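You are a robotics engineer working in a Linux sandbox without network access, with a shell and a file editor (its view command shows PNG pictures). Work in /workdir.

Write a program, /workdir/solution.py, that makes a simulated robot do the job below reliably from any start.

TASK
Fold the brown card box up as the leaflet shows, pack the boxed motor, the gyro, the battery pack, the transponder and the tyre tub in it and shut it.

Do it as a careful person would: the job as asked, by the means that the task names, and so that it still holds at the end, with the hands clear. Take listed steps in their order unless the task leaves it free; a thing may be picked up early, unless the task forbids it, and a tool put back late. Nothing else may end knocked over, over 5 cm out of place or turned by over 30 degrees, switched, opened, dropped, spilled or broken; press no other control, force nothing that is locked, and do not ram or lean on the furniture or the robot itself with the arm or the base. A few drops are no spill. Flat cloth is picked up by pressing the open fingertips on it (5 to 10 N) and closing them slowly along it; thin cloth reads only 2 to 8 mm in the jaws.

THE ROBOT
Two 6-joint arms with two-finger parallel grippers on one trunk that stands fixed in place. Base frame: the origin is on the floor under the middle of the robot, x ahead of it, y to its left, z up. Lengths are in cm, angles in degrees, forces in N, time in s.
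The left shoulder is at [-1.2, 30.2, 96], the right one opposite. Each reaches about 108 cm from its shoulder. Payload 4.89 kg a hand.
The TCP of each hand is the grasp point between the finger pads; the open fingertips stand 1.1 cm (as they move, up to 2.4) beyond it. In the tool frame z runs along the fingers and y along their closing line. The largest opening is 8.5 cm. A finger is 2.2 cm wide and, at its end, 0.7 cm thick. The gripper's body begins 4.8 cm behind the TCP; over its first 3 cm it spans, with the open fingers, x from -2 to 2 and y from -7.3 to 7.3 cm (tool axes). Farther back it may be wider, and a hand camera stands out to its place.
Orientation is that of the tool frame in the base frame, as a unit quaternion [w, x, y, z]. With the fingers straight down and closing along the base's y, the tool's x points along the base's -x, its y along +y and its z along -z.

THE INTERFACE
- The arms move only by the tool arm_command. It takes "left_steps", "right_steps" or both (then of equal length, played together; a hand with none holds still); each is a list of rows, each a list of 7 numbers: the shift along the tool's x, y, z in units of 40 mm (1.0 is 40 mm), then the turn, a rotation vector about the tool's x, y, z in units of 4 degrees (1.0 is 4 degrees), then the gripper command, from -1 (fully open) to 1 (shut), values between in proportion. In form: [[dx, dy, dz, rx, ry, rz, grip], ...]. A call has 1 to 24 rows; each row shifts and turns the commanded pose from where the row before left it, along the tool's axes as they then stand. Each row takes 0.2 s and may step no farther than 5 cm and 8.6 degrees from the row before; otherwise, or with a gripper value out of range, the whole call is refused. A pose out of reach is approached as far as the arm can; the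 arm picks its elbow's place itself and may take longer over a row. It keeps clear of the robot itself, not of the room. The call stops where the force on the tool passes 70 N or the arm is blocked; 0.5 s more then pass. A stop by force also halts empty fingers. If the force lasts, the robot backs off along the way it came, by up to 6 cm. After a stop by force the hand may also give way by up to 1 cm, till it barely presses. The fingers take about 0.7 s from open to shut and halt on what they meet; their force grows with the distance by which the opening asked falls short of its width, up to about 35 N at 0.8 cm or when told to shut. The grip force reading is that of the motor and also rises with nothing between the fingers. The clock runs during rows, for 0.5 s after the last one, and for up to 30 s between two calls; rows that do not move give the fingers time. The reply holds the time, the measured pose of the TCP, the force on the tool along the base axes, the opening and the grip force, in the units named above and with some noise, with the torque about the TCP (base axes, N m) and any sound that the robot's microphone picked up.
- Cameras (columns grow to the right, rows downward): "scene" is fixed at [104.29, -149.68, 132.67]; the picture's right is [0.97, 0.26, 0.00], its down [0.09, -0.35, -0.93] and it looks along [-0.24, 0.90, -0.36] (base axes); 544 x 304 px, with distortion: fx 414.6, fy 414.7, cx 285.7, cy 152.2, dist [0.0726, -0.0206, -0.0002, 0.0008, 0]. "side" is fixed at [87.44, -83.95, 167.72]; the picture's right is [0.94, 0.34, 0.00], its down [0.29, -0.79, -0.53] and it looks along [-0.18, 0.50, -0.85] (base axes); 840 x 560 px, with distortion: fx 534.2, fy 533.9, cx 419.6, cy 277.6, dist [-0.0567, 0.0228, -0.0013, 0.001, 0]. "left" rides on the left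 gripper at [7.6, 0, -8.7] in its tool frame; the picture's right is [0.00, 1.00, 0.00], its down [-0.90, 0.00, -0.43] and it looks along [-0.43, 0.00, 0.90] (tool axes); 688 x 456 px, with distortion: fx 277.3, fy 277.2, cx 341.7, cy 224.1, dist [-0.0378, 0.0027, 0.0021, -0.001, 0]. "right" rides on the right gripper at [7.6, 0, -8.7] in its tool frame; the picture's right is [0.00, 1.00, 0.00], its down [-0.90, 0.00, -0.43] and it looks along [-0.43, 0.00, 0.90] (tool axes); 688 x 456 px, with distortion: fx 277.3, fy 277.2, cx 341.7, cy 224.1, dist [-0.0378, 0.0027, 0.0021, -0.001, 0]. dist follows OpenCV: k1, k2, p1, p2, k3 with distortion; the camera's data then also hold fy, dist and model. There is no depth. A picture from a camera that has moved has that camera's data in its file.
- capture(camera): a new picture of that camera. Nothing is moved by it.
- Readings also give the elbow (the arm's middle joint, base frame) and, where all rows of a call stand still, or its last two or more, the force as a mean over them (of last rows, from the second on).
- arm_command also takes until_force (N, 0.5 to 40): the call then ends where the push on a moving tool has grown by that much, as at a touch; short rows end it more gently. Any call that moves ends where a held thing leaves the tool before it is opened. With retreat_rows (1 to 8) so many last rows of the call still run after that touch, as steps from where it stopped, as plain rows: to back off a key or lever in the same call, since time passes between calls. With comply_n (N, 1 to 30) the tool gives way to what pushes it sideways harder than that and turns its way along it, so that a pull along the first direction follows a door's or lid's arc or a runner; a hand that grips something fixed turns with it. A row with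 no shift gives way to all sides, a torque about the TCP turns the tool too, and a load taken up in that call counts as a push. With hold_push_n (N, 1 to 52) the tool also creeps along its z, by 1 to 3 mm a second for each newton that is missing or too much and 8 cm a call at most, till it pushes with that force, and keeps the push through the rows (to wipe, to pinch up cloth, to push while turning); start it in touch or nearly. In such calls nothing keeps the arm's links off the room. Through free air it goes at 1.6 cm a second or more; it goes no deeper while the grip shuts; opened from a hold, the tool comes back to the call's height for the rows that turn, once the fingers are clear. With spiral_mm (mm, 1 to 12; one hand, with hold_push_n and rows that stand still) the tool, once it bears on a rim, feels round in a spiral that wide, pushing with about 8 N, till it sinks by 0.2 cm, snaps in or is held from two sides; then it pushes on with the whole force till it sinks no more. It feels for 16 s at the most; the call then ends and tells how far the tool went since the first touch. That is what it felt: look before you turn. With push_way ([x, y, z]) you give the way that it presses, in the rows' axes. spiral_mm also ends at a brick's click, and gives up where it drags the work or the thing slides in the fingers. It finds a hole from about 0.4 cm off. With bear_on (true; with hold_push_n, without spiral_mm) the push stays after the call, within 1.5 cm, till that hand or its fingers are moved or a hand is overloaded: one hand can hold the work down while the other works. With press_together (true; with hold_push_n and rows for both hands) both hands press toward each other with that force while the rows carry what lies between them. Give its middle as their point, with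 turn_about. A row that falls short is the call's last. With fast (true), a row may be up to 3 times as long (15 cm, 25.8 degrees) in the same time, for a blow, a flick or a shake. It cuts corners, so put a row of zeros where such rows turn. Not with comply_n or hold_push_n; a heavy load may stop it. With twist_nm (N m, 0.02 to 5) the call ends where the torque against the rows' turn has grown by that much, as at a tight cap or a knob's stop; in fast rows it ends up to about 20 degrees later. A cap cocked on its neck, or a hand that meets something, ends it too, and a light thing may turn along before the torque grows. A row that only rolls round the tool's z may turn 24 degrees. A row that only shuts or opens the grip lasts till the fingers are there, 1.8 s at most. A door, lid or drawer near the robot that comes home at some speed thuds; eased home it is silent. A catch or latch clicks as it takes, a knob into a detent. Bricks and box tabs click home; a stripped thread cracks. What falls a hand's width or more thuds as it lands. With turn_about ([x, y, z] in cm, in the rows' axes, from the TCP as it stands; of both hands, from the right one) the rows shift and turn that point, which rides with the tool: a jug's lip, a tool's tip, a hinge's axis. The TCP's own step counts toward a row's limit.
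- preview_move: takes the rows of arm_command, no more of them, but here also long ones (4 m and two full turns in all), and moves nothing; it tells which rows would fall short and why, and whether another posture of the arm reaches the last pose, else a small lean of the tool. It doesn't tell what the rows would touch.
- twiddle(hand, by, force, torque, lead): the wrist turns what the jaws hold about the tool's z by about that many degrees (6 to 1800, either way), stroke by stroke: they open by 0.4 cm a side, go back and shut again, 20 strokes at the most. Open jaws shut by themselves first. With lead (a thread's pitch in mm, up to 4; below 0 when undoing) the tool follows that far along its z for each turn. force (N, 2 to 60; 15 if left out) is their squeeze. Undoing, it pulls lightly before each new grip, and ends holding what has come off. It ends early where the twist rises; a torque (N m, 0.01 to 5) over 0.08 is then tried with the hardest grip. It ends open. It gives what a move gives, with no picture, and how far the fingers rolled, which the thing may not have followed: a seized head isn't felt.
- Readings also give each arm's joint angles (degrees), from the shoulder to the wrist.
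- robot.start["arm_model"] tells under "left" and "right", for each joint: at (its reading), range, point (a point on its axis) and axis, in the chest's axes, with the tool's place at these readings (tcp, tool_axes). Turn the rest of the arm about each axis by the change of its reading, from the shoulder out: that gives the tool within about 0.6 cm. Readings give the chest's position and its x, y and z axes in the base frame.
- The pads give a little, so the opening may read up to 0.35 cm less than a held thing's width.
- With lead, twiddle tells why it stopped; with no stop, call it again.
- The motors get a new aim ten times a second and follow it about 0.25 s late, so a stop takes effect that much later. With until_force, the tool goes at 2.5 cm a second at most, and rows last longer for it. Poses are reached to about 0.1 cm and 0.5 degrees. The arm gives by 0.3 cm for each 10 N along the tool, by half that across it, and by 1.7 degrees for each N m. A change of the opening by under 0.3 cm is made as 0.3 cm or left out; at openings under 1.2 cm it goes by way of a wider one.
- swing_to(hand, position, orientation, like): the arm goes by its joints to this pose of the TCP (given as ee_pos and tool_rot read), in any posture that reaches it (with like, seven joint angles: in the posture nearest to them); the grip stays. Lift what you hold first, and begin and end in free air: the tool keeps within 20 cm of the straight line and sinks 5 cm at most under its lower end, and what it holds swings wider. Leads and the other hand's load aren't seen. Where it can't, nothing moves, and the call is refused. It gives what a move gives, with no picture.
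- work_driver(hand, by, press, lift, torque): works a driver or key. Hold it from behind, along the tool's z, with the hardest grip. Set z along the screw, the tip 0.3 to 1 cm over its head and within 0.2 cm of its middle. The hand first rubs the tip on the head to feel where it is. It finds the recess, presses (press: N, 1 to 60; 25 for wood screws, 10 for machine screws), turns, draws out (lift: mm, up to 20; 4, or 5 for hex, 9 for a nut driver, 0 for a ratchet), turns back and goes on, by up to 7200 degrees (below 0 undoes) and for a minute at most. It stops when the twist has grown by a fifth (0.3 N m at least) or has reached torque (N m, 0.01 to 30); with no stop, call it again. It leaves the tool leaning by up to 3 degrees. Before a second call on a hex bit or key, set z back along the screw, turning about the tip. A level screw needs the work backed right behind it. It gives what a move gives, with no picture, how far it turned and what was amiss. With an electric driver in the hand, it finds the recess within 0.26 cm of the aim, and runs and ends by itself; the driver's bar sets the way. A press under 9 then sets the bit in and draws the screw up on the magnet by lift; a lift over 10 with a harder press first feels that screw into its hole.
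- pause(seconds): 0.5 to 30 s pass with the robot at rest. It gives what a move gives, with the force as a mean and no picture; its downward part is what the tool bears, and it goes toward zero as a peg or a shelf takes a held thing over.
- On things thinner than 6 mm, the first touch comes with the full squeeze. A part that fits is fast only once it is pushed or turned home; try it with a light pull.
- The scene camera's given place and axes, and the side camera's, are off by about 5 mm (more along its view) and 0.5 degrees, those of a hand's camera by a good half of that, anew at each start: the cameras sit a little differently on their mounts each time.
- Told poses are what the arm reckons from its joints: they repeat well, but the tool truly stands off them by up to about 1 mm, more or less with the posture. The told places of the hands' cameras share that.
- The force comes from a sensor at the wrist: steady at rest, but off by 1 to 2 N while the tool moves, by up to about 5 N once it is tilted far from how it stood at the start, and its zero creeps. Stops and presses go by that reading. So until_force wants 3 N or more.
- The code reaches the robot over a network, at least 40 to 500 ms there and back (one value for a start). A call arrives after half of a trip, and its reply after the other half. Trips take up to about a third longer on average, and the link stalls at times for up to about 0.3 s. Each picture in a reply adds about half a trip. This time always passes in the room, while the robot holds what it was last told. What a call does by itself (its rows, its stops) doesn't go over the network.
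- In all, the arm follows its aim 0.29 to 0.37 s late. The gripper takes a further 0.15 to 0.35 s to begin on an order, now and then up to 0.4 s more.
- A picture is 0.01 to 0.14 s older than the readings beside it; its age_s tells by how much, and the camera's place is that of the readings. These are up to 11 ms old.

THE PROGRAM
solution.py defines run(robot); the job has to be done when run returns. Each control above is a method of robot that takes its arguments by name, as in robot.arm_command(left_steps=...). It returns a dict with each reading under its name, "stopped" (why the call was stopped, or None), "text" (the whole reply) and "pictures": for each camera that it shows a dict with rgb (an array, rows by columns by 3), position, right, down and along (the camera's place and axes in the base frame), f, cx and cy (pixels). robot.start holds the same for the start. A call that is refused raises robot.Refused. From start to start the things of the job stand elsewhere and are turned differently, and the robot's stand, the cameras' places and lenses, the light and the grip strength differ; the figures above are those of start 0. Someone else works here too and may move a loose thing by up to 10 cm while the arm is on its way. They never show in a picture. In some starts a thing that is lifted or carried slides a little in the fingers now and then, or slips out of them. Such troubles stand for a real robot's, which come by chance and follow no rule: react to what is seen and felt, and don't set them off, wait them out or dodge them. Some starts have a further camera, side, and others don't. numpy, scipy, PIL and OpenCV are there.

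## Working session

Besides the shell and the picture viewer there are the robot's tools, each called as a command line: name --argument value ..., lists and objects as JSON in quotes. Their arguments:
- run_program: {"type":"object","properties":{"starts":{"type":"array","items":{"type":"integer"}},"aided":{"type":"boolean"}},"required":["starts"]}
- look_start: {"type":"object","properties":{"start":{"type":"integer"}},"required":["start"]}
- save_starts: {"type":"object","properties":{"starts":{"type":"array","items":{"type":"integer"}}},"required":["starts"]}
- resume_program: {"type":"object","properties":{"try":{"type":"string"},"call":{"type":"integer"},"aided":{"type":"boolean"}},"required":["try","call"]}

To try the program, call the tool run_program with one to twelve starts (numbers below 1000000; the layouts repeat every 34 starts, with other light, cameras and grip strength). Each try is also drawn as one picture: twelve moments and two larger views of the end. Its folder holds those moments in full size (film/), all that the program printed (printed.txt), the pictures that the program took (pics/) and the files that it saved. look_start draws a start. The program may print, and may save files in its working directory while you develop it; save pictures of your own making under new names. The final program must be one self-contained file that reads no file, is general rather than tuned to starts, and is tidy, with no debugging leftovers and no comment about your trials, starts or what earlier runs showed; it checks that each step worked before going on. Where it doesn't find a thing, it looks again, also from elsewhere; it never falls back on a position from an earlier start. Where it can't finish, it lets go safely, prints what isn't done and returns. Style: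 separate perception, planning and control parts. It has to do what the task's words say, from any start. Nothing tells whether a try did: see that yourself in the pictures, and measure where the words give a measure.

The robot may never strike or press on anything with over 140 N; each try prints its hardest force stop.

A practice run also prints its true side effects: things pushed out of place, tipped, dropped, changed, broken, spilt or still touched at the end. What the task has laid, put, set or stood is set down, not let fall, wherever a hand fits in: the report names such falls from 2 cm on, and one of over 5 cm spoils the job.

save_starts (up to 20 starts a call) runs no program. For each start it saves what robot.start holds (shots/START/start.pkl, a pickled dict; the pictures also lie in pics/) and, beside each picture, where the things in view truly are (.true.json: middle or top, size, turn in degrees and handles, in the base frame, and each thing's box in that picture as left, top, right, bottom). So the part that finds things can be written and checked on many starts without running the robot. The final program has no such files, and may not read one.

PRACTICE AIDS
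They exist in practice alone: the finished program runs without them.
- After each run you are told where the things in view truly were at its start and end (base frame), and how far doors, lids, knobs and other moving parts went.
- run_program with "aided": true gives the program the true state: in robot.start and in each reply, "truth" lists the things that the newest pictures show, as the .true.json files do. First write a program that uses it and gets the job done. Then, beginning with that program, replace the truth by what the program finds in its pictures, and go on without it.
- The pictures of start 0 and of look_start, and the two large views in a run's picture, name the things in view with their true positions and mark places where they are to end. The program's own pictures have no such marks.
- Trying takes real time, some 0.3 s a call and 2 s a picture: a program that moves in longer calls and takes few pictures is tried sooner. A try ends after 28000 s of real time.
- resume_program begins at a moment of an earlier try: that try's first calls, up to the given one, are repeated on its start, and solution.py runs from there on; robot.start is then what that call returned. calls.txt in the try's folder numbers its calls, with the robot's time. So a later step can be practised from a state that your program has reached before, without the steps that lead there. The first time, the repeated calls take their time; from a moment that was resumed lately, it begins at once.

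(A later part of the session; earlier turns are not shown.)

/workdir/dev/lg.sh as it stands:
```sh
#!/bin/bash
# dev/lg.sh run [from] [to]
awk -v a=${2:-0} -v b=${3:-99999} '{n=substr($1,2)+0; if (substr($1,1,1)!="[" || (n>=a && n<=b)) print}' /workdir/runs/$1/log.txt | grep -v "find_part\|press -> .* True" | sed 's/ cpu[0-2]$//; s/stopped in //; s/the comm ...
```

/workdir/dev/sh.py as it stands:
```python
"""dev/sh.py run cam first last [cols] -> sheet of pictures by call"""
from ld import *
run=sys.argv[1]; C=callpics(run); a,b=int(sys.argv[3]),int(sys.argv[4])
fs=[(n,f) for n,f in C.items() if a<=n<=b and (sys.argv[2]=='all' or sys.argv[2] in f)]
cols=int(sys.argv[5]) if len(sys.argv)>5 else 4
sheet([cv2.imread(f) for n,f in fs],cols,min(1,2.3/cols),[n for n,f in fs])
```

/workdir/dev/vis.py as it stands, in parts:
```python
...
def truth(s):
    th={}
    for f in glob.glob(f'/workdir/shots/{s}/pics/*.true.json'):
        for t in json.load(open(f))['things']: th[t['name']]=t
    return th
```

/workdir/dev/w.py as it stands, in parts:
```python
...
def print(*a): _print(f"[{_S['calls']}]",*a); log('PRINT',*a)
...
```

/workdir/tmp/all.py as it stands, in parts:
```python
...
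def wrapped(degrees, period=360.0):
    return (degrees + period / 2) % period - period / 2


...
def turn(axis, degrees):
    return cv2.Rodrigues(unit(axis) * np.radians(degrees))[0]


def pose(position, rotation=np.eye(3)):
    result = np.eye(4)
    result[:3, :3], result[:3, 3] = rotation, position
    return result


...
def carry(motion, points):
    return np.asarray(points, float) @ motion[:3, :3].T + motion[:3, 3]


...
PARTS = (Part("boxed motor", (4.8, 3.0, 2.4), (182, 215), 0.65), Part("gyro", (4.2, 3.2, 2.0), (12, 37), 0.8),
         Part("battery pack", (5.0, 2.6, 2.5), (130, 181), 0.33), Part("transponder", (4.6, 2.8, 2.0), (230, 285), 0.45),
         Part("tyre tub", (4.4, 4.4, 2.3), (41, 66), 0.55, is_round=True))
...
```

```bash
cd /workdir; W=150 dev/lg.sh 067_start3
```

```text
[225 0s] take_up ======== crease the top of the front wall
[228 680s] check_place -> left boxerr [ 0.   -0.15] 0.0
[236 701s] check_place -> right boxerr [ 0.05 -0.24] 0.0
[238 706s] take_up -> right rolled False hold [0.   4.79 2.74] lean 32
[238 706s] inside 15.451286892139802
[240 709s] settled aim 0.80,0.70 meas 0.77,0.73 F 0.0,0.0 w 8.52 rot [ 0.04  0.29 -0.39]
[241 711s] down aim 0.80,0.30 meas 0.78,0.31 F 0.4,0.5 w 8.52 rot [ 0.04  0.29 -0.39]
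[242 713s] down aim 0.80,0.15 meas 0.82,0.16 F -0.1,0.4 w 8.52 rot [ 0.04  0.29 -0.39]
[243 715s] down aim 0.80,0.00 meas 0.77,0.01 F 0.4,0.3 w 8.52 rot [ 0.04  0.29 -0.39]
[244 717s] down aim 0.80,-0.10 meas 0.85,-0.08 F -0.2,0.4 w 8.52 rot [ 0.04  0.29 -0.39]
[245 718s] down aim 0.80,-0.20 meas 0.81,-0.13 F -0.1,2.7 w 8.52 rot [-0.25  0.12 -0.38]
[246 720s] down aim 0.80,-0.30 meas 0.88,-0.18 F -0.4,3.4 w 8.55 rot [-0.16  0.18 -0.32]
[249 726s] start aim 0.50,-0.04 meas 0.47,-0.08 F 0.2,0.2 w 8.52 rot [0.06 0.06 0.04]
[250 728s] in aim 0.20,-0.04 meas 0.21,-0.03 F 0.4,-0.3 w 8.52 rot [0.06 0.06 0.04]
[251 730s] in aim 0.00,-0.04 meas 0.08,-0.06 F 0.3,-0.5 w 8.52 rot [0.06 0.06 0.04]
[252 732s] in aim -0.15,-0.04 meas 0.05,-0.07 F 3.9,-0.7 w 8.52 rot [-0.04  0.    0.04]
[253 733s] in aim -0.30,-0.04 meas 0.02,-0.01 F 8.5,-0.6 w 8.52 rot [-0.26  0.14  0.03]
[254 735s] in aim -0.45,-0.04 meas -0.03,0.04 F 11.1,-0.2 w 8.55 rot [-0.51  0.13  0.03]
[255 737s] in aim -0.60,-0.04 meas -0.08,0.07 F 15.2,-0.1 w 8.55 rot [-0.67  0.17  0.09]
[259 745s] start aim 0.50,-0.15 meas 0.51,-0.14 F -0.2,0.9 w 8.52 rot [-0.04  0.    0.04]
[260 747s] in aim 0.20,-0.15 meas 0.23,-0.12 F 0.2,0.7 w 8.52 rot [-0.04  0.    0.04]
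[261 749s] in aim 0.00,-0.15 meas 0.06,-0.14 F 0.6,0.8 w 8.52 rot [-0.04  0.    0.04]
[262 751s] in aim -0.15,-0.15 meas 0.00,-0.15 F 4.3,0.1 w 8.52 rot [-0.04  0.    0.04]
[263 752s] in aim -0.30,-0.15 meas -0.04,-0.13 F 8.3,-0.2 w 8.52 rot [-0.26  0.14  0.03]
[264 754s] in aim -0.45,-0.15 meas -0.06,-0.09 F 12.1,0.2 w 8.55 rot [-0.35  0.08  0.04]
[265 756s] in aim -0.60,-0.15 meas -0.08,-0.09 F 15.7,-0.1 w 8.55 rot [-0.61  0.07  0.04]
[269 764s] start aim 0.50,-0.28 meas 0.55,-0.16 F 0.7,2.5 w 8.52 rot [-0.45  0.03  0.04]
[270 766s] in aim 0.20,-0.28 meas 0.28,-0.16 F 1.7,2.5 w 8.52 rot [-0.46  0.03  0.1 ]
[271 768s] in aim 0.00,-0.28 meas 0.13,-0.15 F 1.9,2.8 w 8.52 rot [-0.46  0.03  0.2 ]
[272 769s] in aim -0.15,-0.28 meas -0.04,-0.19 F 4.1,3.2 w 8.52 rot [-0.55 -0.03  0.04]
[273 771s] in aim -0.30,-0.28 meas -0.06,-0.20 F 7.9,2.2 w 8.55 rot [-0.77  0.11  0.03]
[274 773s] in aim -0.45,-0.28 meas -0.08,-0.21 F 11.7,1.9 w 8.55 rot [-0.77  0.11  0.09]
[275 775s] in aim -0.60,-0.28 meas -0.11,-0.21 F 14.8,1.0 w 8.55 rot [-0.93  0.16  0.09]
```

```bash
cd /workdir; W=260 dev/lg.sh 066_start1 0 24; grep find_part runs/066_start1/log.txt | sed -n 6,22p | cut -c1-120; echo; W=200 dev/lg.sh 066_start9 414 432;  grep find_part runs/066_start9/log.txt | awk '{n=substr($1,2)+0; if(n>=414&&n<=428)print}' | cut -c1-120
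```

```text
[5 12s] calibrate -> n4 True boxerr [ 0.04 -0.2 ] -0.3{left: (([ 0.04, -0.1 , -0.29]), ([ 0.15, -0.19, -0.12])), right: (([-0.06,  0.33,  0.34]), ([-0.24,  0.03,  0.06]))}
[5 12s] survey -> boxerr [ 0.04 -0.2 ] -0.3 at (58.2,14.8,112) boxed motor err [0.3  0.09] 2; gyro err [ 0.47 -0.08] -0; battery pack err [0.2  0.12] 3; transponder err [ 0.31 -0.17] -1; tyre tub err [ 0.32 -0.17] -76 cpu3
[5 12s] plan_place -> 13 steps (48.0,9.0,102) cpu12
[6 33s] carry_out ======== transponder left lean 0 h5.0 (22.1,16.3,54) > (13.0,19.0,54) {}
[10 42s] grip -> left 0.0 got 0.0
[10 42s] carry_out TROUBLE the fingers did not close on the transponder
[10 42s] settle_in TROUBLE the fingers did not close on the transponder
[10 42s] PRINT Mishap: the fingers did not close on the transponder.
[15 50s] survey -> boxerr [ 0.04 -0.17] -0.3 at (58.3,14.8,112) boxed motor err [0.34 0.12] 1; gyro err [ 0.5  -0.08] -1; battery pack err [0.16 0.12] 3; transponder err [ 0.34 -0.15] -1; tyre tub err [ 0.34 -0.16] 2
[15 50s] plan_place -> 13 steps (48.0,9.0,102) cpu11
[15 50s] slide right from (58.3,14.8,112)
[18 69s] check_place -> right boxerr [ 0.04 -0.17] -0.3
[5 12s] find_part -> right battery pack err [0.2  0.12] 3 doubt 0.56 cpu0
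[5 12s] find_part -> left transponder err [ 0.16 -0.47] 3 doubt 0.41 cpu0
[5 12s] find_part -> right transponder err [ 0.31 -0.17] -1 doubt 0.30 cpu0
[5 12s] find_part -> left tyre tub err [ 0.18 -0.24] 8 doubt 0.26 cpu0
[5 12s] find_part -> right tyre tub err [ 0.32 -0.17] -76 doubt 0.24 cpu0
[7 33s] find_part -> left transponder err [ 0.13 -0.28] -1 doubt 0.20 cpu0
[15 50s] find_part -> left boxed motor err [0.34 0.12] 1 doubt 0.40 cpu0
[15 50s] find_part -> right boxed motor err [0.28 0.16] 3 doubt 0.46 cpu0
[15 50s] find_part -> left gyro none cpu0
[15 50s] find_part -> right gyro err [ 0.5  -0.08] -1 doubt 0.52 cpu0
[15 50s] find_part -> left battery pack none cpu0
[15 50s] find_part -> right battery pack err [0.16 0.12] 3 doubt 0.51 cpu0
[15 50s] find_part -> left transponder err [ 0.19 -0.45] 1 doubt 0.49 cpu0
[15 50s] find_part -> right transponder err [ 0.34 -0.15] -1 doubt 0.31 cpu0
[15 50s] find_part -> left tyre tub err [ 0.14 -0.2 ] -33 doubt 0.26 cpu0
[15 50s] find_part -> right tyre tub err [ 0.34 -0.16] 2 doubt 0.23 cpu0
[230 624s] find_part -> left boxed motor err [0.42 0.13] 2 doubt 0.40 cpu0

[415 1239s] check_place -> right boxerr [0.36 0.19] 0.2
[416 1239s] carry_out -> boxed motor err [-0.11  0.22] -1
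[418 1248s] carry_out ======== battery pack right lean 30 h8.5 (92.4,10.6,43) > (52.0,9.3,11) {}
[422 1258s] grip -> right 0.0 got 0.0
[422 1258s] carry_out TROUBLE the fingers did not close on the battery pack
[422 1258s] PRINT Mishap: the fingers did not close on the battery pack.
[428 1274s] survey -> boxerr [0.04 0.03] -0.2 at (49.3,10.0,101) battery pack err [-0.16  0.79] -1; transponder err [-0.07  0.1 ] 1; tyre tub err [-0.05  0.11] -36
[430 1283s] carry_out ======== battery pack right lean 44 h8.5 (93.7,18.9,47) > (51.8,9.7,11) {}
[416 1239s] find_part -> right boxed motor err [-0.03  0.14] -3 doubt 0.27 cpu0
[419 1248s] find_part -> right battery pack err [-0.18  0.28] 4 doubt 0.29 cpu0
[428 1274s] find_part -> left boxed motor err [0.05 0.95] -5 doubt 0.69 cpu0
[428 1274s] find_part -> right boxed motor err [ 0.05 -0.31] -4 doubt 0.49 cpu0
[428 1274s] find_part -> left gyro none cpu0
[428 1274s] find_part -> right gyro none cpu0
[428 1274s] find_part -> left battery pack err [-0.16  0.79] -1 doubt 0.43 cpu0
[428 1274s] find_part -> right battery pack err [-0.02  0.36] 4 doubt 0.54 cpu0
[428 1274s] find_part -> left transponder err [-0.07  0.1 ] 1 doubt 0.36 cpu0
[428 1274s] find_part -> right transponder none cpu0
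[428 1274s] find_part -> left tyre tub err [-0.05  0.11] -36 doubt 0.30 cpu0
[428 1274s] find_part -> right tyre tub none cpu0
```

```bash
cd /workdir; W=250 dev/lg.sh 066_start0 350 480 | grep -v "STOP.*push on"
```

```text
[353 964s] slide -> (48.2,13.4,90)boxerr [0.25 0.01] -0.2
[355 972s] carry_out ======== gyro right lean 15 h8.5 (76.9,32.5,153) > (44.8,12.6,-180) {}
[361 989s] grip -> right 0.0 got 4.19
[362 994s] STOP row 24 (right hand): the held thing left the tool; {right: ([-0.,  1.,  0.])}
[363 996s] carry_out TROUBLE the part slipped out of the fingers
[363 996s] PRINT Mishap: the part slipped out of the fingers.
[368 1004s] survey -> boxerr [-0.02  0.15] -0.9 at (48.3,13.7,91) boxed motor err [-0.41  0.41] 9; battery pack err [-0.57 -0.16] -5; transponder err [-0.05  0.08] 5; tyre tub err [0.2  0.16] 79
[369 1008s] carry_out ======== battery pack right lean 15 h8.5 (85.7,16.8,168) > (50.7,18.0,-179) {}
[373 1017s] grip -> right 0.0 got 2.59
[377 1030s] STOP row 7 (right hand): the force on the tool changed by as much as was asked; {right: ([-0.,  1.,  1.])}
[378 1032s] grip -> right 3.6 got 3.58
[380 1034s] check_place -> right boxerr [-0.02  0.15] -0.9
[381 1034s] carry_out -> battery pack err [-0.07  0.14] 0
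[384 1050s] carry_out ======== transponder right lean 0 h8.5 (8.5,16.5,-8) > (51.1,12.4,1) {}
[388 1059s] grip -> right 0.0 got 2.72
[392 1073s] STOP row 7 (right hand): the force on the tool changed by as much as was asked; {right: ([-1.,  0.,  1.])}
[393 1075s] grip -> right 3.7 got 3.71
[395 1077s] check_place -> right boxerr [-0.02  0.15] -0.9
[399 1085s] carry_out -> transponder err [ 0.01 -0.13] 0
[401 1118s] carry_out ======== boxed motor right lean 30 h8.5 (94.1,21.5,55) > (49.3,8.7,91) {}
[405 1127s] grip -> right 0.0 got 3.01
[408 1138s] STOP row 8 (right hand): the force on the tool changed by as much as was asked; {right: ([-0.,  1.,  2.])}
[409 1141s] STOP row 14 (right hand): the held thing left the tool; {right: ([-0.,  1.,  0.])}
[410 1145s] carry_out TROUBLE the part slipped out of the fingers
[410 1145s] PRINT Mishap: the part slipped out of the fingers.
[416 1158s] survey -> boxerr [ 0.06 -0.28] -0.1 at (47.9,13.6,90) boxed motor err [-0.31  0.28] 4; transponder err [-0.31 -0.31] 4; tyre tub err [ 0.09 -0.01] 36
[418 1195s] carry_out ======== transponder right lean 0 h8.5 (51.2,12.7,177) > (50.6,9.8,-180) {}
[426 1223s] STOP row 10 (right hand): the force on the tool changed by as much as was asked; {right: ([-1.,  0.,  1.])}
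[426 1223s] carry_out TROUBLE the fingers met something beside the transponder
[426 1223s] PRINT Mishap: the fingers met something beside the transponder.
[431 1233s] survey -> boxerr [-0.11  0.05] -0.1 at (48.2,13.8,90) boxed motor err [0.02 0.21] 2; tyre tub err [-0.01 -0.05] 38
[432 1268s] carry_out ======== boxed motor right lean 0 h8.5 (62.5,12.0,81) > (48.5,9.2,0) {}
[436 1277s] grip -> right 0.0 got 5.09
[438 1285s] STOP row 8 (right hand): the force on the tool changed by as much as was asked; {right: ([-1.,  0.,  1.])}
[441 1296s] STOP row 9 (right hand): the force on the tool changed by as much as was asked; {right: ([-1.,  0.,  0.])}
[442 1298s] grip -> right 6.0 got 6.02
[443 1300s] carry_out TROUBLE the part cannot be set down in its place
[443 1300s] PRINT Mishap: the part cannot be set down in its place.
[448 1311s] survey -> boxerr [-0.35 -0.56] -0.2 at (47.6,14.0,90) boxed motor err [-0.13 -0.29] 0; transponder err [-0.13 -0.15] 0; tyre tub err [ 0.26 -0.59] 33
[451 1355s] carry_out ======== transponder right lean 0 h8.5 (51.2,12.5,-179) > (50.3,10.2,-180) {}
[460 1384s] STOP row 11 (right hand): the force on the tool changed by as much as was asked; {right: ([-2., -0.,  2.])}
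[460 1384s] carry_out TROUBLE the fingers met something beside the transponder
[460 1384s] PRINT Mishap: the fingers met something beside the transponder.
[465 1394s] survey -> boxerr [-0.1   0.03] -0.1 at (48.2,13.8,90) boxed motor err [0.01 0.19] 2; tyre tub err [ 0.01 -0.05] -60
[467 1432s] carry_out ======== boxed motor right lean 0 h8.5 (62.3,11.9,72) > (48.5,9.2,0) {}
[471 1441s] grip -> right 0.0 got 4.8
[473 1449s] STOP row 8 (right hand): the force on the tool changed by as much as was asked; {right: ([-1.,  0.,  2.])}
[476 1460s] STOP row 10 (right hand): the force on the tool changed by as much as was asked; {right: ([-0.,  0.,  1.])}
[477 1462s] grip -> right 5.8 got 5.79
[478 1465s] carry_out TROUBLE the part cannot be set down in its place
[478 1465s] PRINT Mishap: the part cannot be set down in its place.
[479 1466s] PRINT Stopped: no success in 5 tries. Not done: pack the boxed motor; pack the tyre tub; raise the lid; shut the box.
[479 1466s] END cpu 233.294533728
```

```bash
cd /workdir/dev; python sh.py 066_start0 right 394 470 3; python - <<'E'
from tl import *
for l in open('/workdir/runs/066_start0/truth.jsonl'):
    n,T=json.loads(l)
    if n>362:
        d={t['name']:t for t in T}
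        if 'brown card box' in d:
            b=d['brown card box']; B=pose([*b['centre'][:2],74],turn(Z,b['yaw']))
        print(n,' '.join(f"{p.name[:4]}{carry(np.linalg.inv(B),d[p.name]['centre'])}{wrapped(d[p.name]['yaw']-b['yaw'],180):.0f}" for p in PARTS if p.name in d and not p.is_round))
E
```

```text
366 boxe[  7.71 -45.33   1.2 ]-26 gyro[-0.14  2.12  1.3 ]84 batt[  2.55 -37.19   1.2 ]72 tran[ 2.97 39.74  1.  ]86
368 boxe[  7.71 -45.33   1.2 ]-26 gyro[-0.14  2.12  1.3 ]84 batt[  2.55 -37.19   1.2 ]72 tran[ 2.97 39.74  1.  ]86
370 boxe[  7.71 -45.33   1.2 ]-26 gyro[-0.14  2.12  1.3 ]84 batt[  2.55 -37.19   1.2 ]72 tran[ 2.97 39.74  1.  ]86
380 boxe[  7.71 -45.33   1.2 ]-26 gyro[-0.14  2.12  1.3 ]84 batt[ 4.31 -2.33  1.5 ]-89 tran[ 2.97 39.74  1.  ]86
381 boxe[  7.71 -45.33   1.2 ]-26 gyro[-0.14  2.12  1.3 ]84 batt[ 4.31 -2.33  1.5 ]-89 tran[ 2.97 39.74  1.  ]86
385 boxe[  7.71 -45.33   1.2 ]-26 gyro[-0.14  2.12  1.3 ]84 batt[ 4.31 -2.33  1.5 ]-89 tran[ 2.97 39.74  1.  ]86
395 boxe[  7.71 -45.33   1.2 ]-26 gyro[-0.14  2.12  1.3 ]84 batt[ 4.31 -2.33  1.5 ]-89 tran[-1.41 -2.97  1.3 ]-89
396 boxe[  7.71 -45.33   1.2 ]-26 gyro[-0.14  2.12  1.3 ]84 batt[ 4.31 -2.33  1.5 ]-89 tran[-1.41 -2.97  1.3 ]-89
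399 boxe[  7.71 -45.33   1.2 ]-26 gyro[-0.14  2.12  1.3 ]84 batt[ 4.31 -2.33  1.5 ]-89 tran[-1.41 -2.97  1.3 ]-89
402 boxe[  7.71 -45.33   1.2 ]-26 gyro[-0.14  2.12  1.3 ]84 batt[ 4.31 -2.33  1.5 ]-89 tran[-1.41 -2.97  1.3 ]-89
414 boxe[ -1.56 -14.14   1.2 ]-8 gyro[-0.14  2.12  1.3 ]84 batt[ 4.31 -2.33  1.5 ]-89 tran[-1.41 -2.97  1.3 ]-89
416 boxe[ -1.56 -14.14   1.2 ]-8 gyro[-0.14  2.12  1.3 ]84 batt[ 4.31 -2.33  1.5 ]-89 tran[-1.41 -2.97  1.3 ]-89
419 boxe[ -1.56 -14.14   1.2 ]-8 gyro[-0.14  2.12  1.3 ]84 batt[ 4.31 -2.33  1.5 ]-89 tran[-1.41 -2.97  1.3 ]-89
422 boxe[ -1.56 -14.14   1.2 ]-8 gyro[-0.14  2.12  1.3 ]84 batt[ 4.31 -2.33  1.5 ]-89 tran[-1.41 -2.97  1.3 ]-89
429 boxe[ -1.56 -14.14   1.2 ]-8 gyro[-0.14  2.12  1.3 ]84 batt[ 4.31 -2.33  1.5 ]-89 tran[-1.41 -2.97  1.3 ]-89
431 boxe[ -1.56 -14.14   1.2 ]-8 gyro[-0.14  2.12  1.3 ]84 batt[ 4.31 -2.33  1.5 ]-89 tran[-1.41 -2.97  1.3 ]-89
433 boxe[ -1.56 -14.14   1.2 ]-8 gyro[-0.14  2.12  1.3 ]84 batt[ 4.31 -2.33  1.5 ]-89 tran[-1.41 -2.97  1.3 ]-89
446 boxe[ -1.7 -14.    1.2]-16 gyro[-0.14  2.12  1.3 ]84 batt[ 4.31 -2.33  1.5 ]-89 tran[-1.34 -3.04  1.3 ]-89
448 boxe[ -1.7 -14.    1.2]-16 gyro[-0.14  2.12  1.3 ]84 batt[ 4.31 -2.33  1.5 ]-89 tran[-1.34 -3.04  1.3 ]-89
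452 boxe[ -1.7 -14.    1.2]-16 gyro[-0.14  2.12  1.3 ]84 batt[ 4.31 -2.33  1.5 ]-89 tran[-1.34 -3.04  1.3 ]-89
456 boxe[ -1.7 -14.    1.2]-16 gyro[-0.14  2.12  1.3 ]84 batt[ 4.31 -2.33  1.5 ]-89 tran[-1.34 -3.04  1.3 ]-89
463 boxe[ -1.7 -14.    1.2]-16 gyro[-0.14  2.12  1.3 ]84 batt[ 4.31 -2.33  1.5 ]-89 tran[-1.34 -3.04  1.3 ]-89
465 boxe[ -1.7 -14.    1.2]-16 gyro[-0.14  2.12  1.3 ]84 batt[ 4.31 -2.33  1.5 ]-89 tran[-1.34 -3.04  1.3 ]-89
468 boxe[ -1.7 -14.    1.2]-16 gyro[-0.14  2.12  1.3 ]84 batt[ 4.31 -2.33  1.5 ]-89 tran[-1.34 -3.04  1.3 ]-89
```

View /workdir/tmp/m.png

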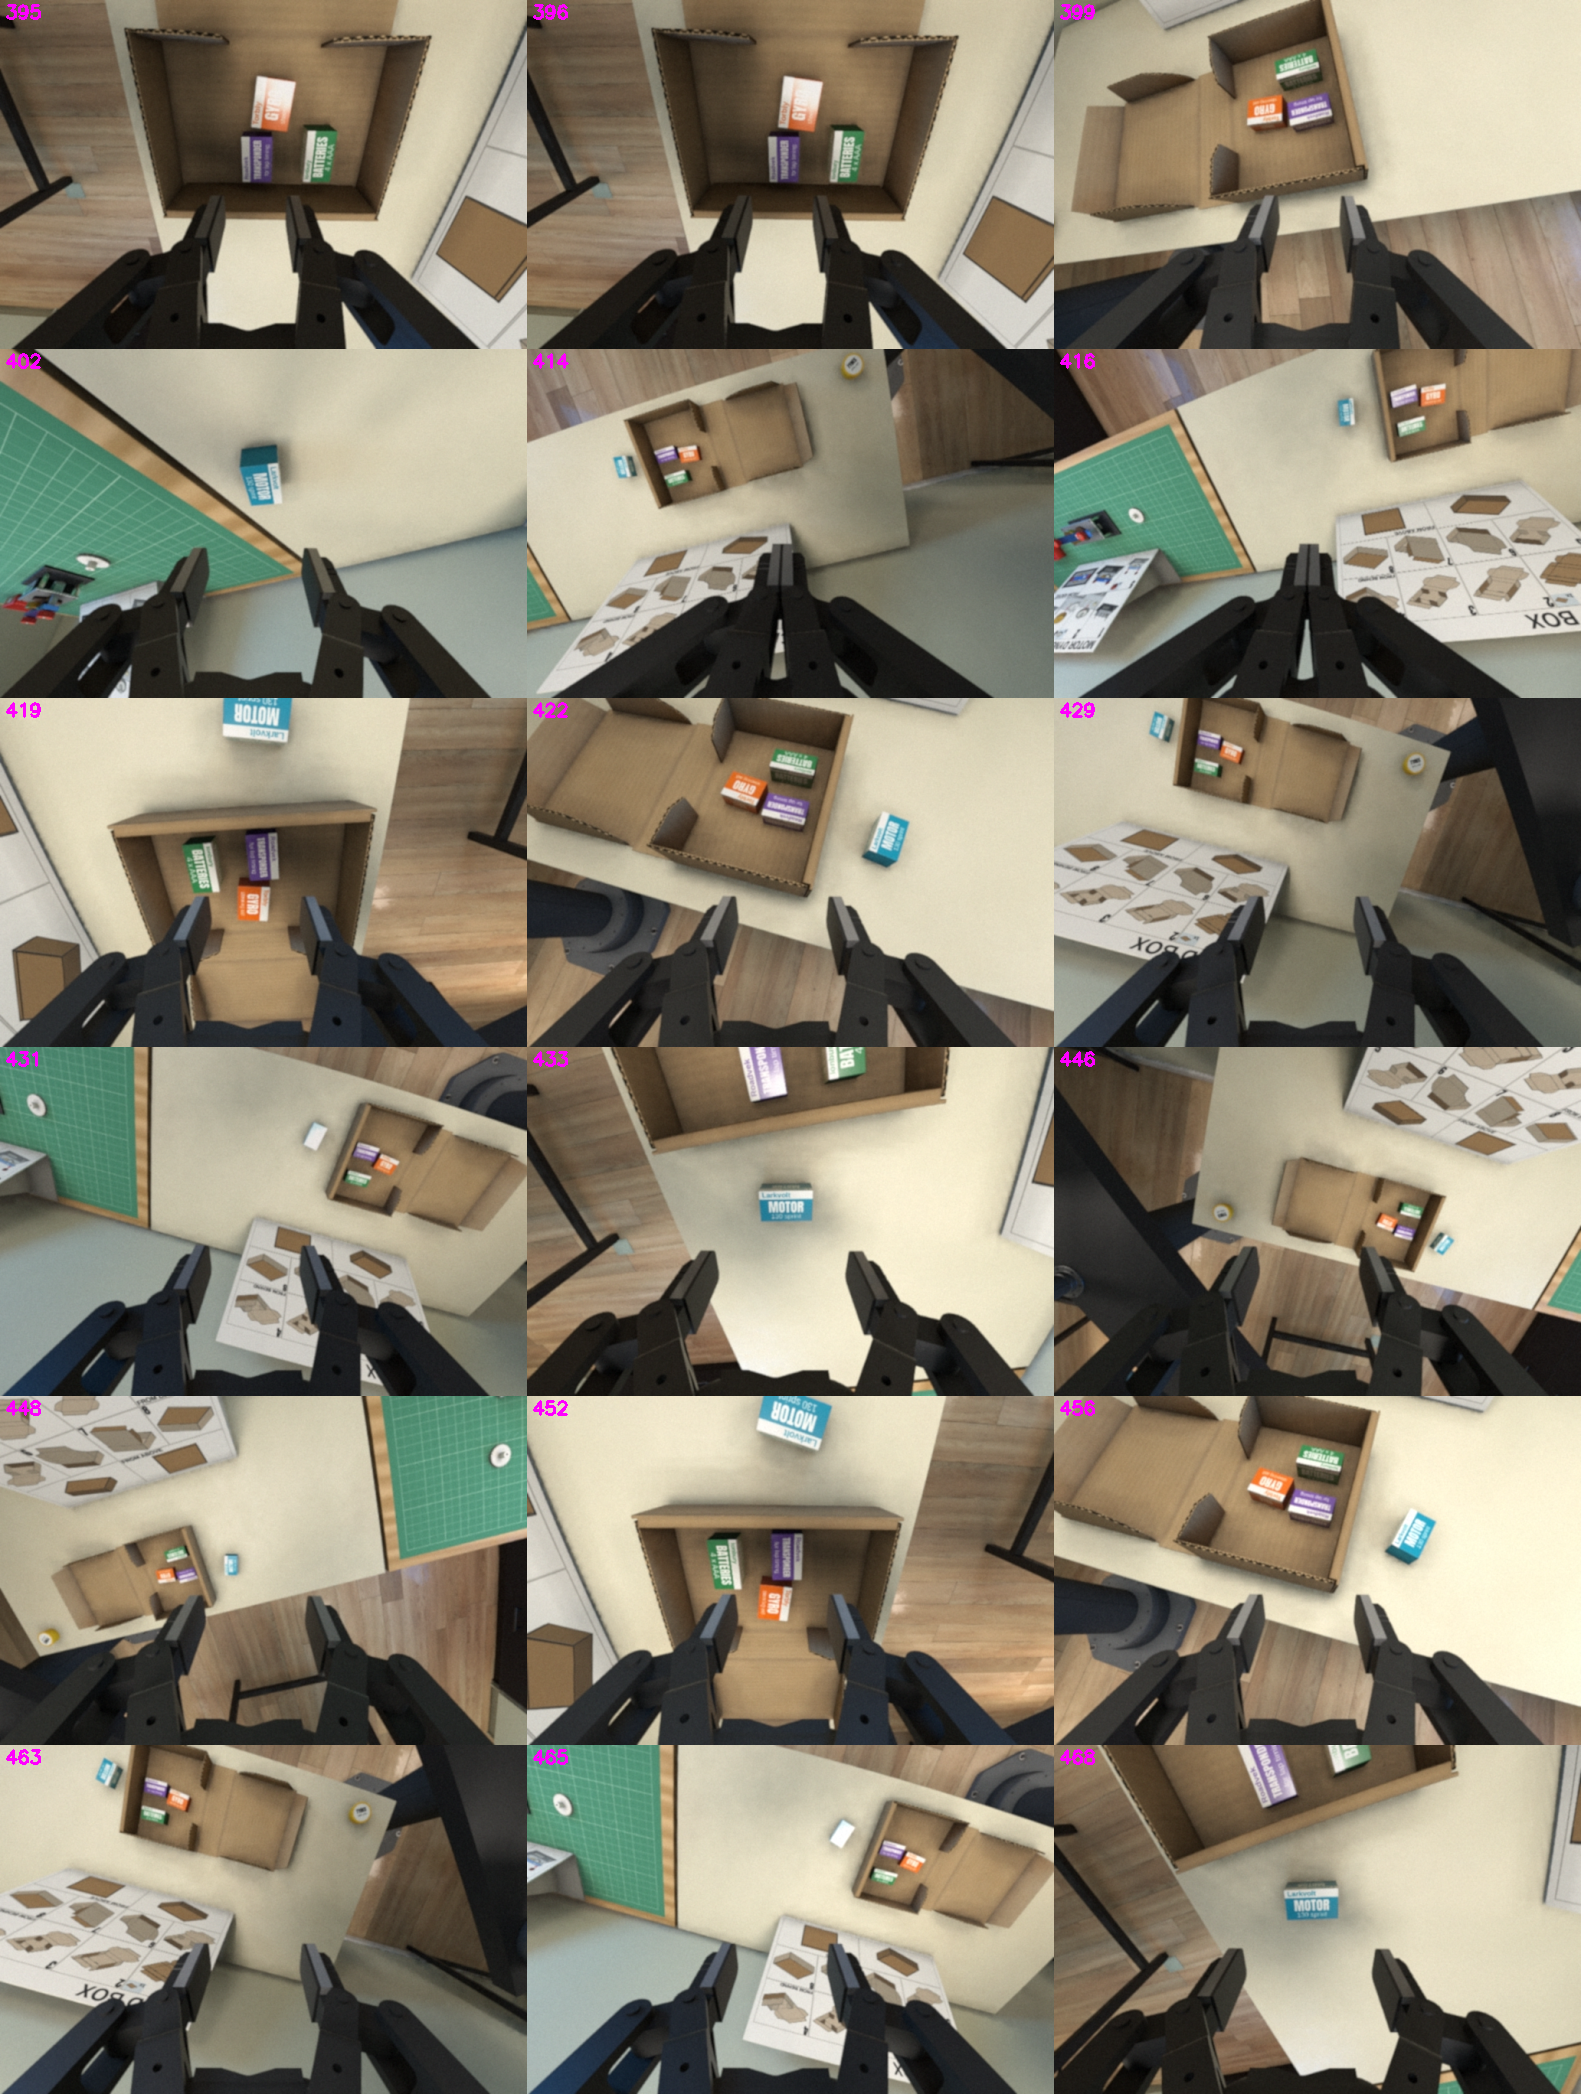

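```bash
cd /workdir; W=200 dev/lg.sh 066_start5 395 445 | grep "====\|STOP\|PRINT\|carry_out"; echo; W=220 dev/lg.sh 066_start7 495 562; grep find_part runs/066_start7/log.txt | awk '{n=substr($1,2)+0; if(n>=536&&n<=560)print}' | grep -i "motor\|batt" | cut -c1-120; cd dev; python sh.py 066_start7 all 530 560 4
```

```text
[399 1122s] STOP row 9 (right hand): the force on the tool changed by as much as was asked; {right: ([0., 1., 0.])}
[403 1127s] carry_out -> boxed motor err [-0.02  0.15] 0
[404 1156s] carry_out ======== gyro right lean 44 h5.0 (80.0,37.1,83) > (63.0,25.0,83) {}
[411 1174s] STOP row 10 (right hand): the force on the tool changed by as much as was asked; {right: ([-2.,  0.,  0.])}
[414 1179s] carry_out -> gyro err [-0.12  0.  ] -1
[416 1212s] carry_out ======== gyro right lean 0 h8.5 (63.1,25.2,77) > (47.1,9.5,8) {}
[422 1229s] STOP row 8 (right hand): the force on the tool changed by as much as was asked; {right: ([0., 0., 1.])}
[425 1240s] STOP row 9 (right hand): the force on the tool changed by as much as was asked; {right: ([0., 0., 1.])}
[427 1245s] carry_out TROUBLE the part cannot be set down in its place
[427 1245s] PRINT Mishap: the part cannot be set down in its place.
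[436 1271s] carry_out ======== gyro right lean 0 h8.5 (63.2,25.1,79) > (47.2,18.5,8) {}
[443 1292s] STOP row 9 (right hand): the force on the tool changed by as much as was asked; {right: ([ 1.,  0., -0.])}

[495 1276s] lift_edge -> felt [ 0.   -0.13]
[503 1302s] fold_state -> {flap: 58} n1 truth {right lid wing: 96, right back ear: 94, lid flap: 56, left back ear: 92, right side: 90, left lid wing: 96, wall top: 84}
[503 1302s] fold_state -> {flap: 56} n1 truth {right lid wing: 96, right back ear: 94, lid flap: 56, left back ear: 92, right side: 90, left lid wing: 96, wall top: 84}
[503 1302s] check_fold -> boxerr [-0.32  0.05] -0.3
[503 1302s] plan_place -> 2 steps (47.7,12.7,85) cpu8
[505 1319s] carry_out ======== gyro right lean 0 h8.5 (81.9,15.2,71) > (44.3,12.2,-5) {}
[509 1328s] grip -> right 0.0 got 4.12
[513 1341s] STOP row 8 (right hand): the force on the tool changed by as much as was asked; {right: ([-1.,  0.,  1.])}
[514 1343s] grip -> right 5.1 got 5.12
[516 1346s] check_place -> right boxerr [-0.32  0.05] -0.3
[517 1346s] carry_out -> gyro err [ 0.03 -0.05] -0
[519 1354s] carry_out ======== transponder left lean 0 h8.5 (16.6,34.7,44) > (44.7,17.1,-5) {}
[523 1363s] grip -> left 0.0 got 2.76
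[526 1375s] STOP row 9 (left hand): the force on the tool changed by as much as was asked; {left: ([0., 0., 1.])}
[527 1377s] grip -> left 3.8 got 3.72
[529 1379s] check_place -> left boxerr [-0.32  0.05] -0.3
[533 1388s] carry_out -> transponder err [-0.18  0.22] 1
[536 1402s] carry_out ======== battery pack right lean 56 h5.0 (79.3,36.9,129) > (65.0,25.0,129) {}
[539 1406s] TXT right hand out of reach, approached as far as the arm can: row 7 (row 7: joint 3 at its end (1 is at the shoulder); short by 0.9 cm and 0.0 degrees)
[539 1406s] carry_out TROUBLE a pose was out of reach
[539 1406s] PRINT Mishap: a pose was out of reach.
[548 1430s] survey TROUBLE cannot find the boxed motor
[548 1430s] PRINT Mishap: cannot find the boxed motor.
[560 1466s] survey TROUBLE cannot find the boxed motor and the battery pack
[560 1466s] PRINT Mishap: cannot find the boxed motor and the battery pack.
[537 1402s] find_part -> right battery pack err [ 0.14 -0.17] 0 doubt 0.27 cpu0
[541 1411s] find_part -> left boxed motor none cpu0
[541 1411s] find_part -> left battery pack err [-0.41 -0.16] 1 doubt 0.62 cpu0
[541 1411s] find_part -> left boxed motor none cpu0
[543 1415s] find_part -> left boxed motor none cpu0
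[543 1415s] find_part -> left boxed motor none cpu0
[543 1415s] find_part -> left boxed motor none cpu0
[543 1415s] find_part -> left boxed motor none cpu0
[545 1419s] find_part -> left boxed motor none cpu0
[545 1419s] find_part -> left boxed motor none cpu0
[545 1419s] find_part -> left boxed motor none cpu0
[548 1430s] find_part -> left boxed motor none cpu0
[548 1430s] find_part -> left boxed motor none cpu0
[548 1430s] find_part -> left boxed motor none cpu0
[548 1430s] find_part -> left boxed motor none cpu0
[552 1445s] find_part -> left boxed motor none cpu0
[552 1445s] find_part -> left battery pack none cpu0
[552 1445s] find_part -> left boxed motor none cpu0
[552 1445s] find_part -> left battery pack none cpu0
[554 1449s] find_part -> left boxed motor none cpu0
[554 1449s] find_part -> left boxed motor none cpu0
[554 1449s] find_part -> left battery pack none cpu0
[554 1449s] find_part -> left battery pack none cpu0
[554 1449s] find_part -> left boxed motor none cpu0
[554 1449s] find_part -> left boxed motor none cpu0
[554 1449s] find_part -> left battery pack none cpu0
[554 1449s] find_part -> left battery pack none cpu0
[556 1453s] find_part -> left boxed motor none cpu0
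[556 1453s] find_part -> left boxed motor none cpu0
[556 1453s] find_part -> left boxed motor none cpu0
[556 1453s] find_part -> left battery pack none cpu0
[556 1453s] find_part -> left battery pack none cpu0
[556 1453s] find_part -> left battery pack none cpu0
[560 1466s] find_part -> left boxed motor none cpu0
[560 1466s] find_part -> left boxed motor none cpu0
[560 1466s] find_part -> left boxed motor none cpu0
[560 1466s] find_part -> left boxed motor none cpu0
[560 1466s] find_part -> left battery pack none cpu0
[560 1466s] find_part -> left battery pack none cpu0
[560 1466s] find_part -> left battery pack none cpu0
[560 1466s] find_part -> left battery pack none cpu0
```

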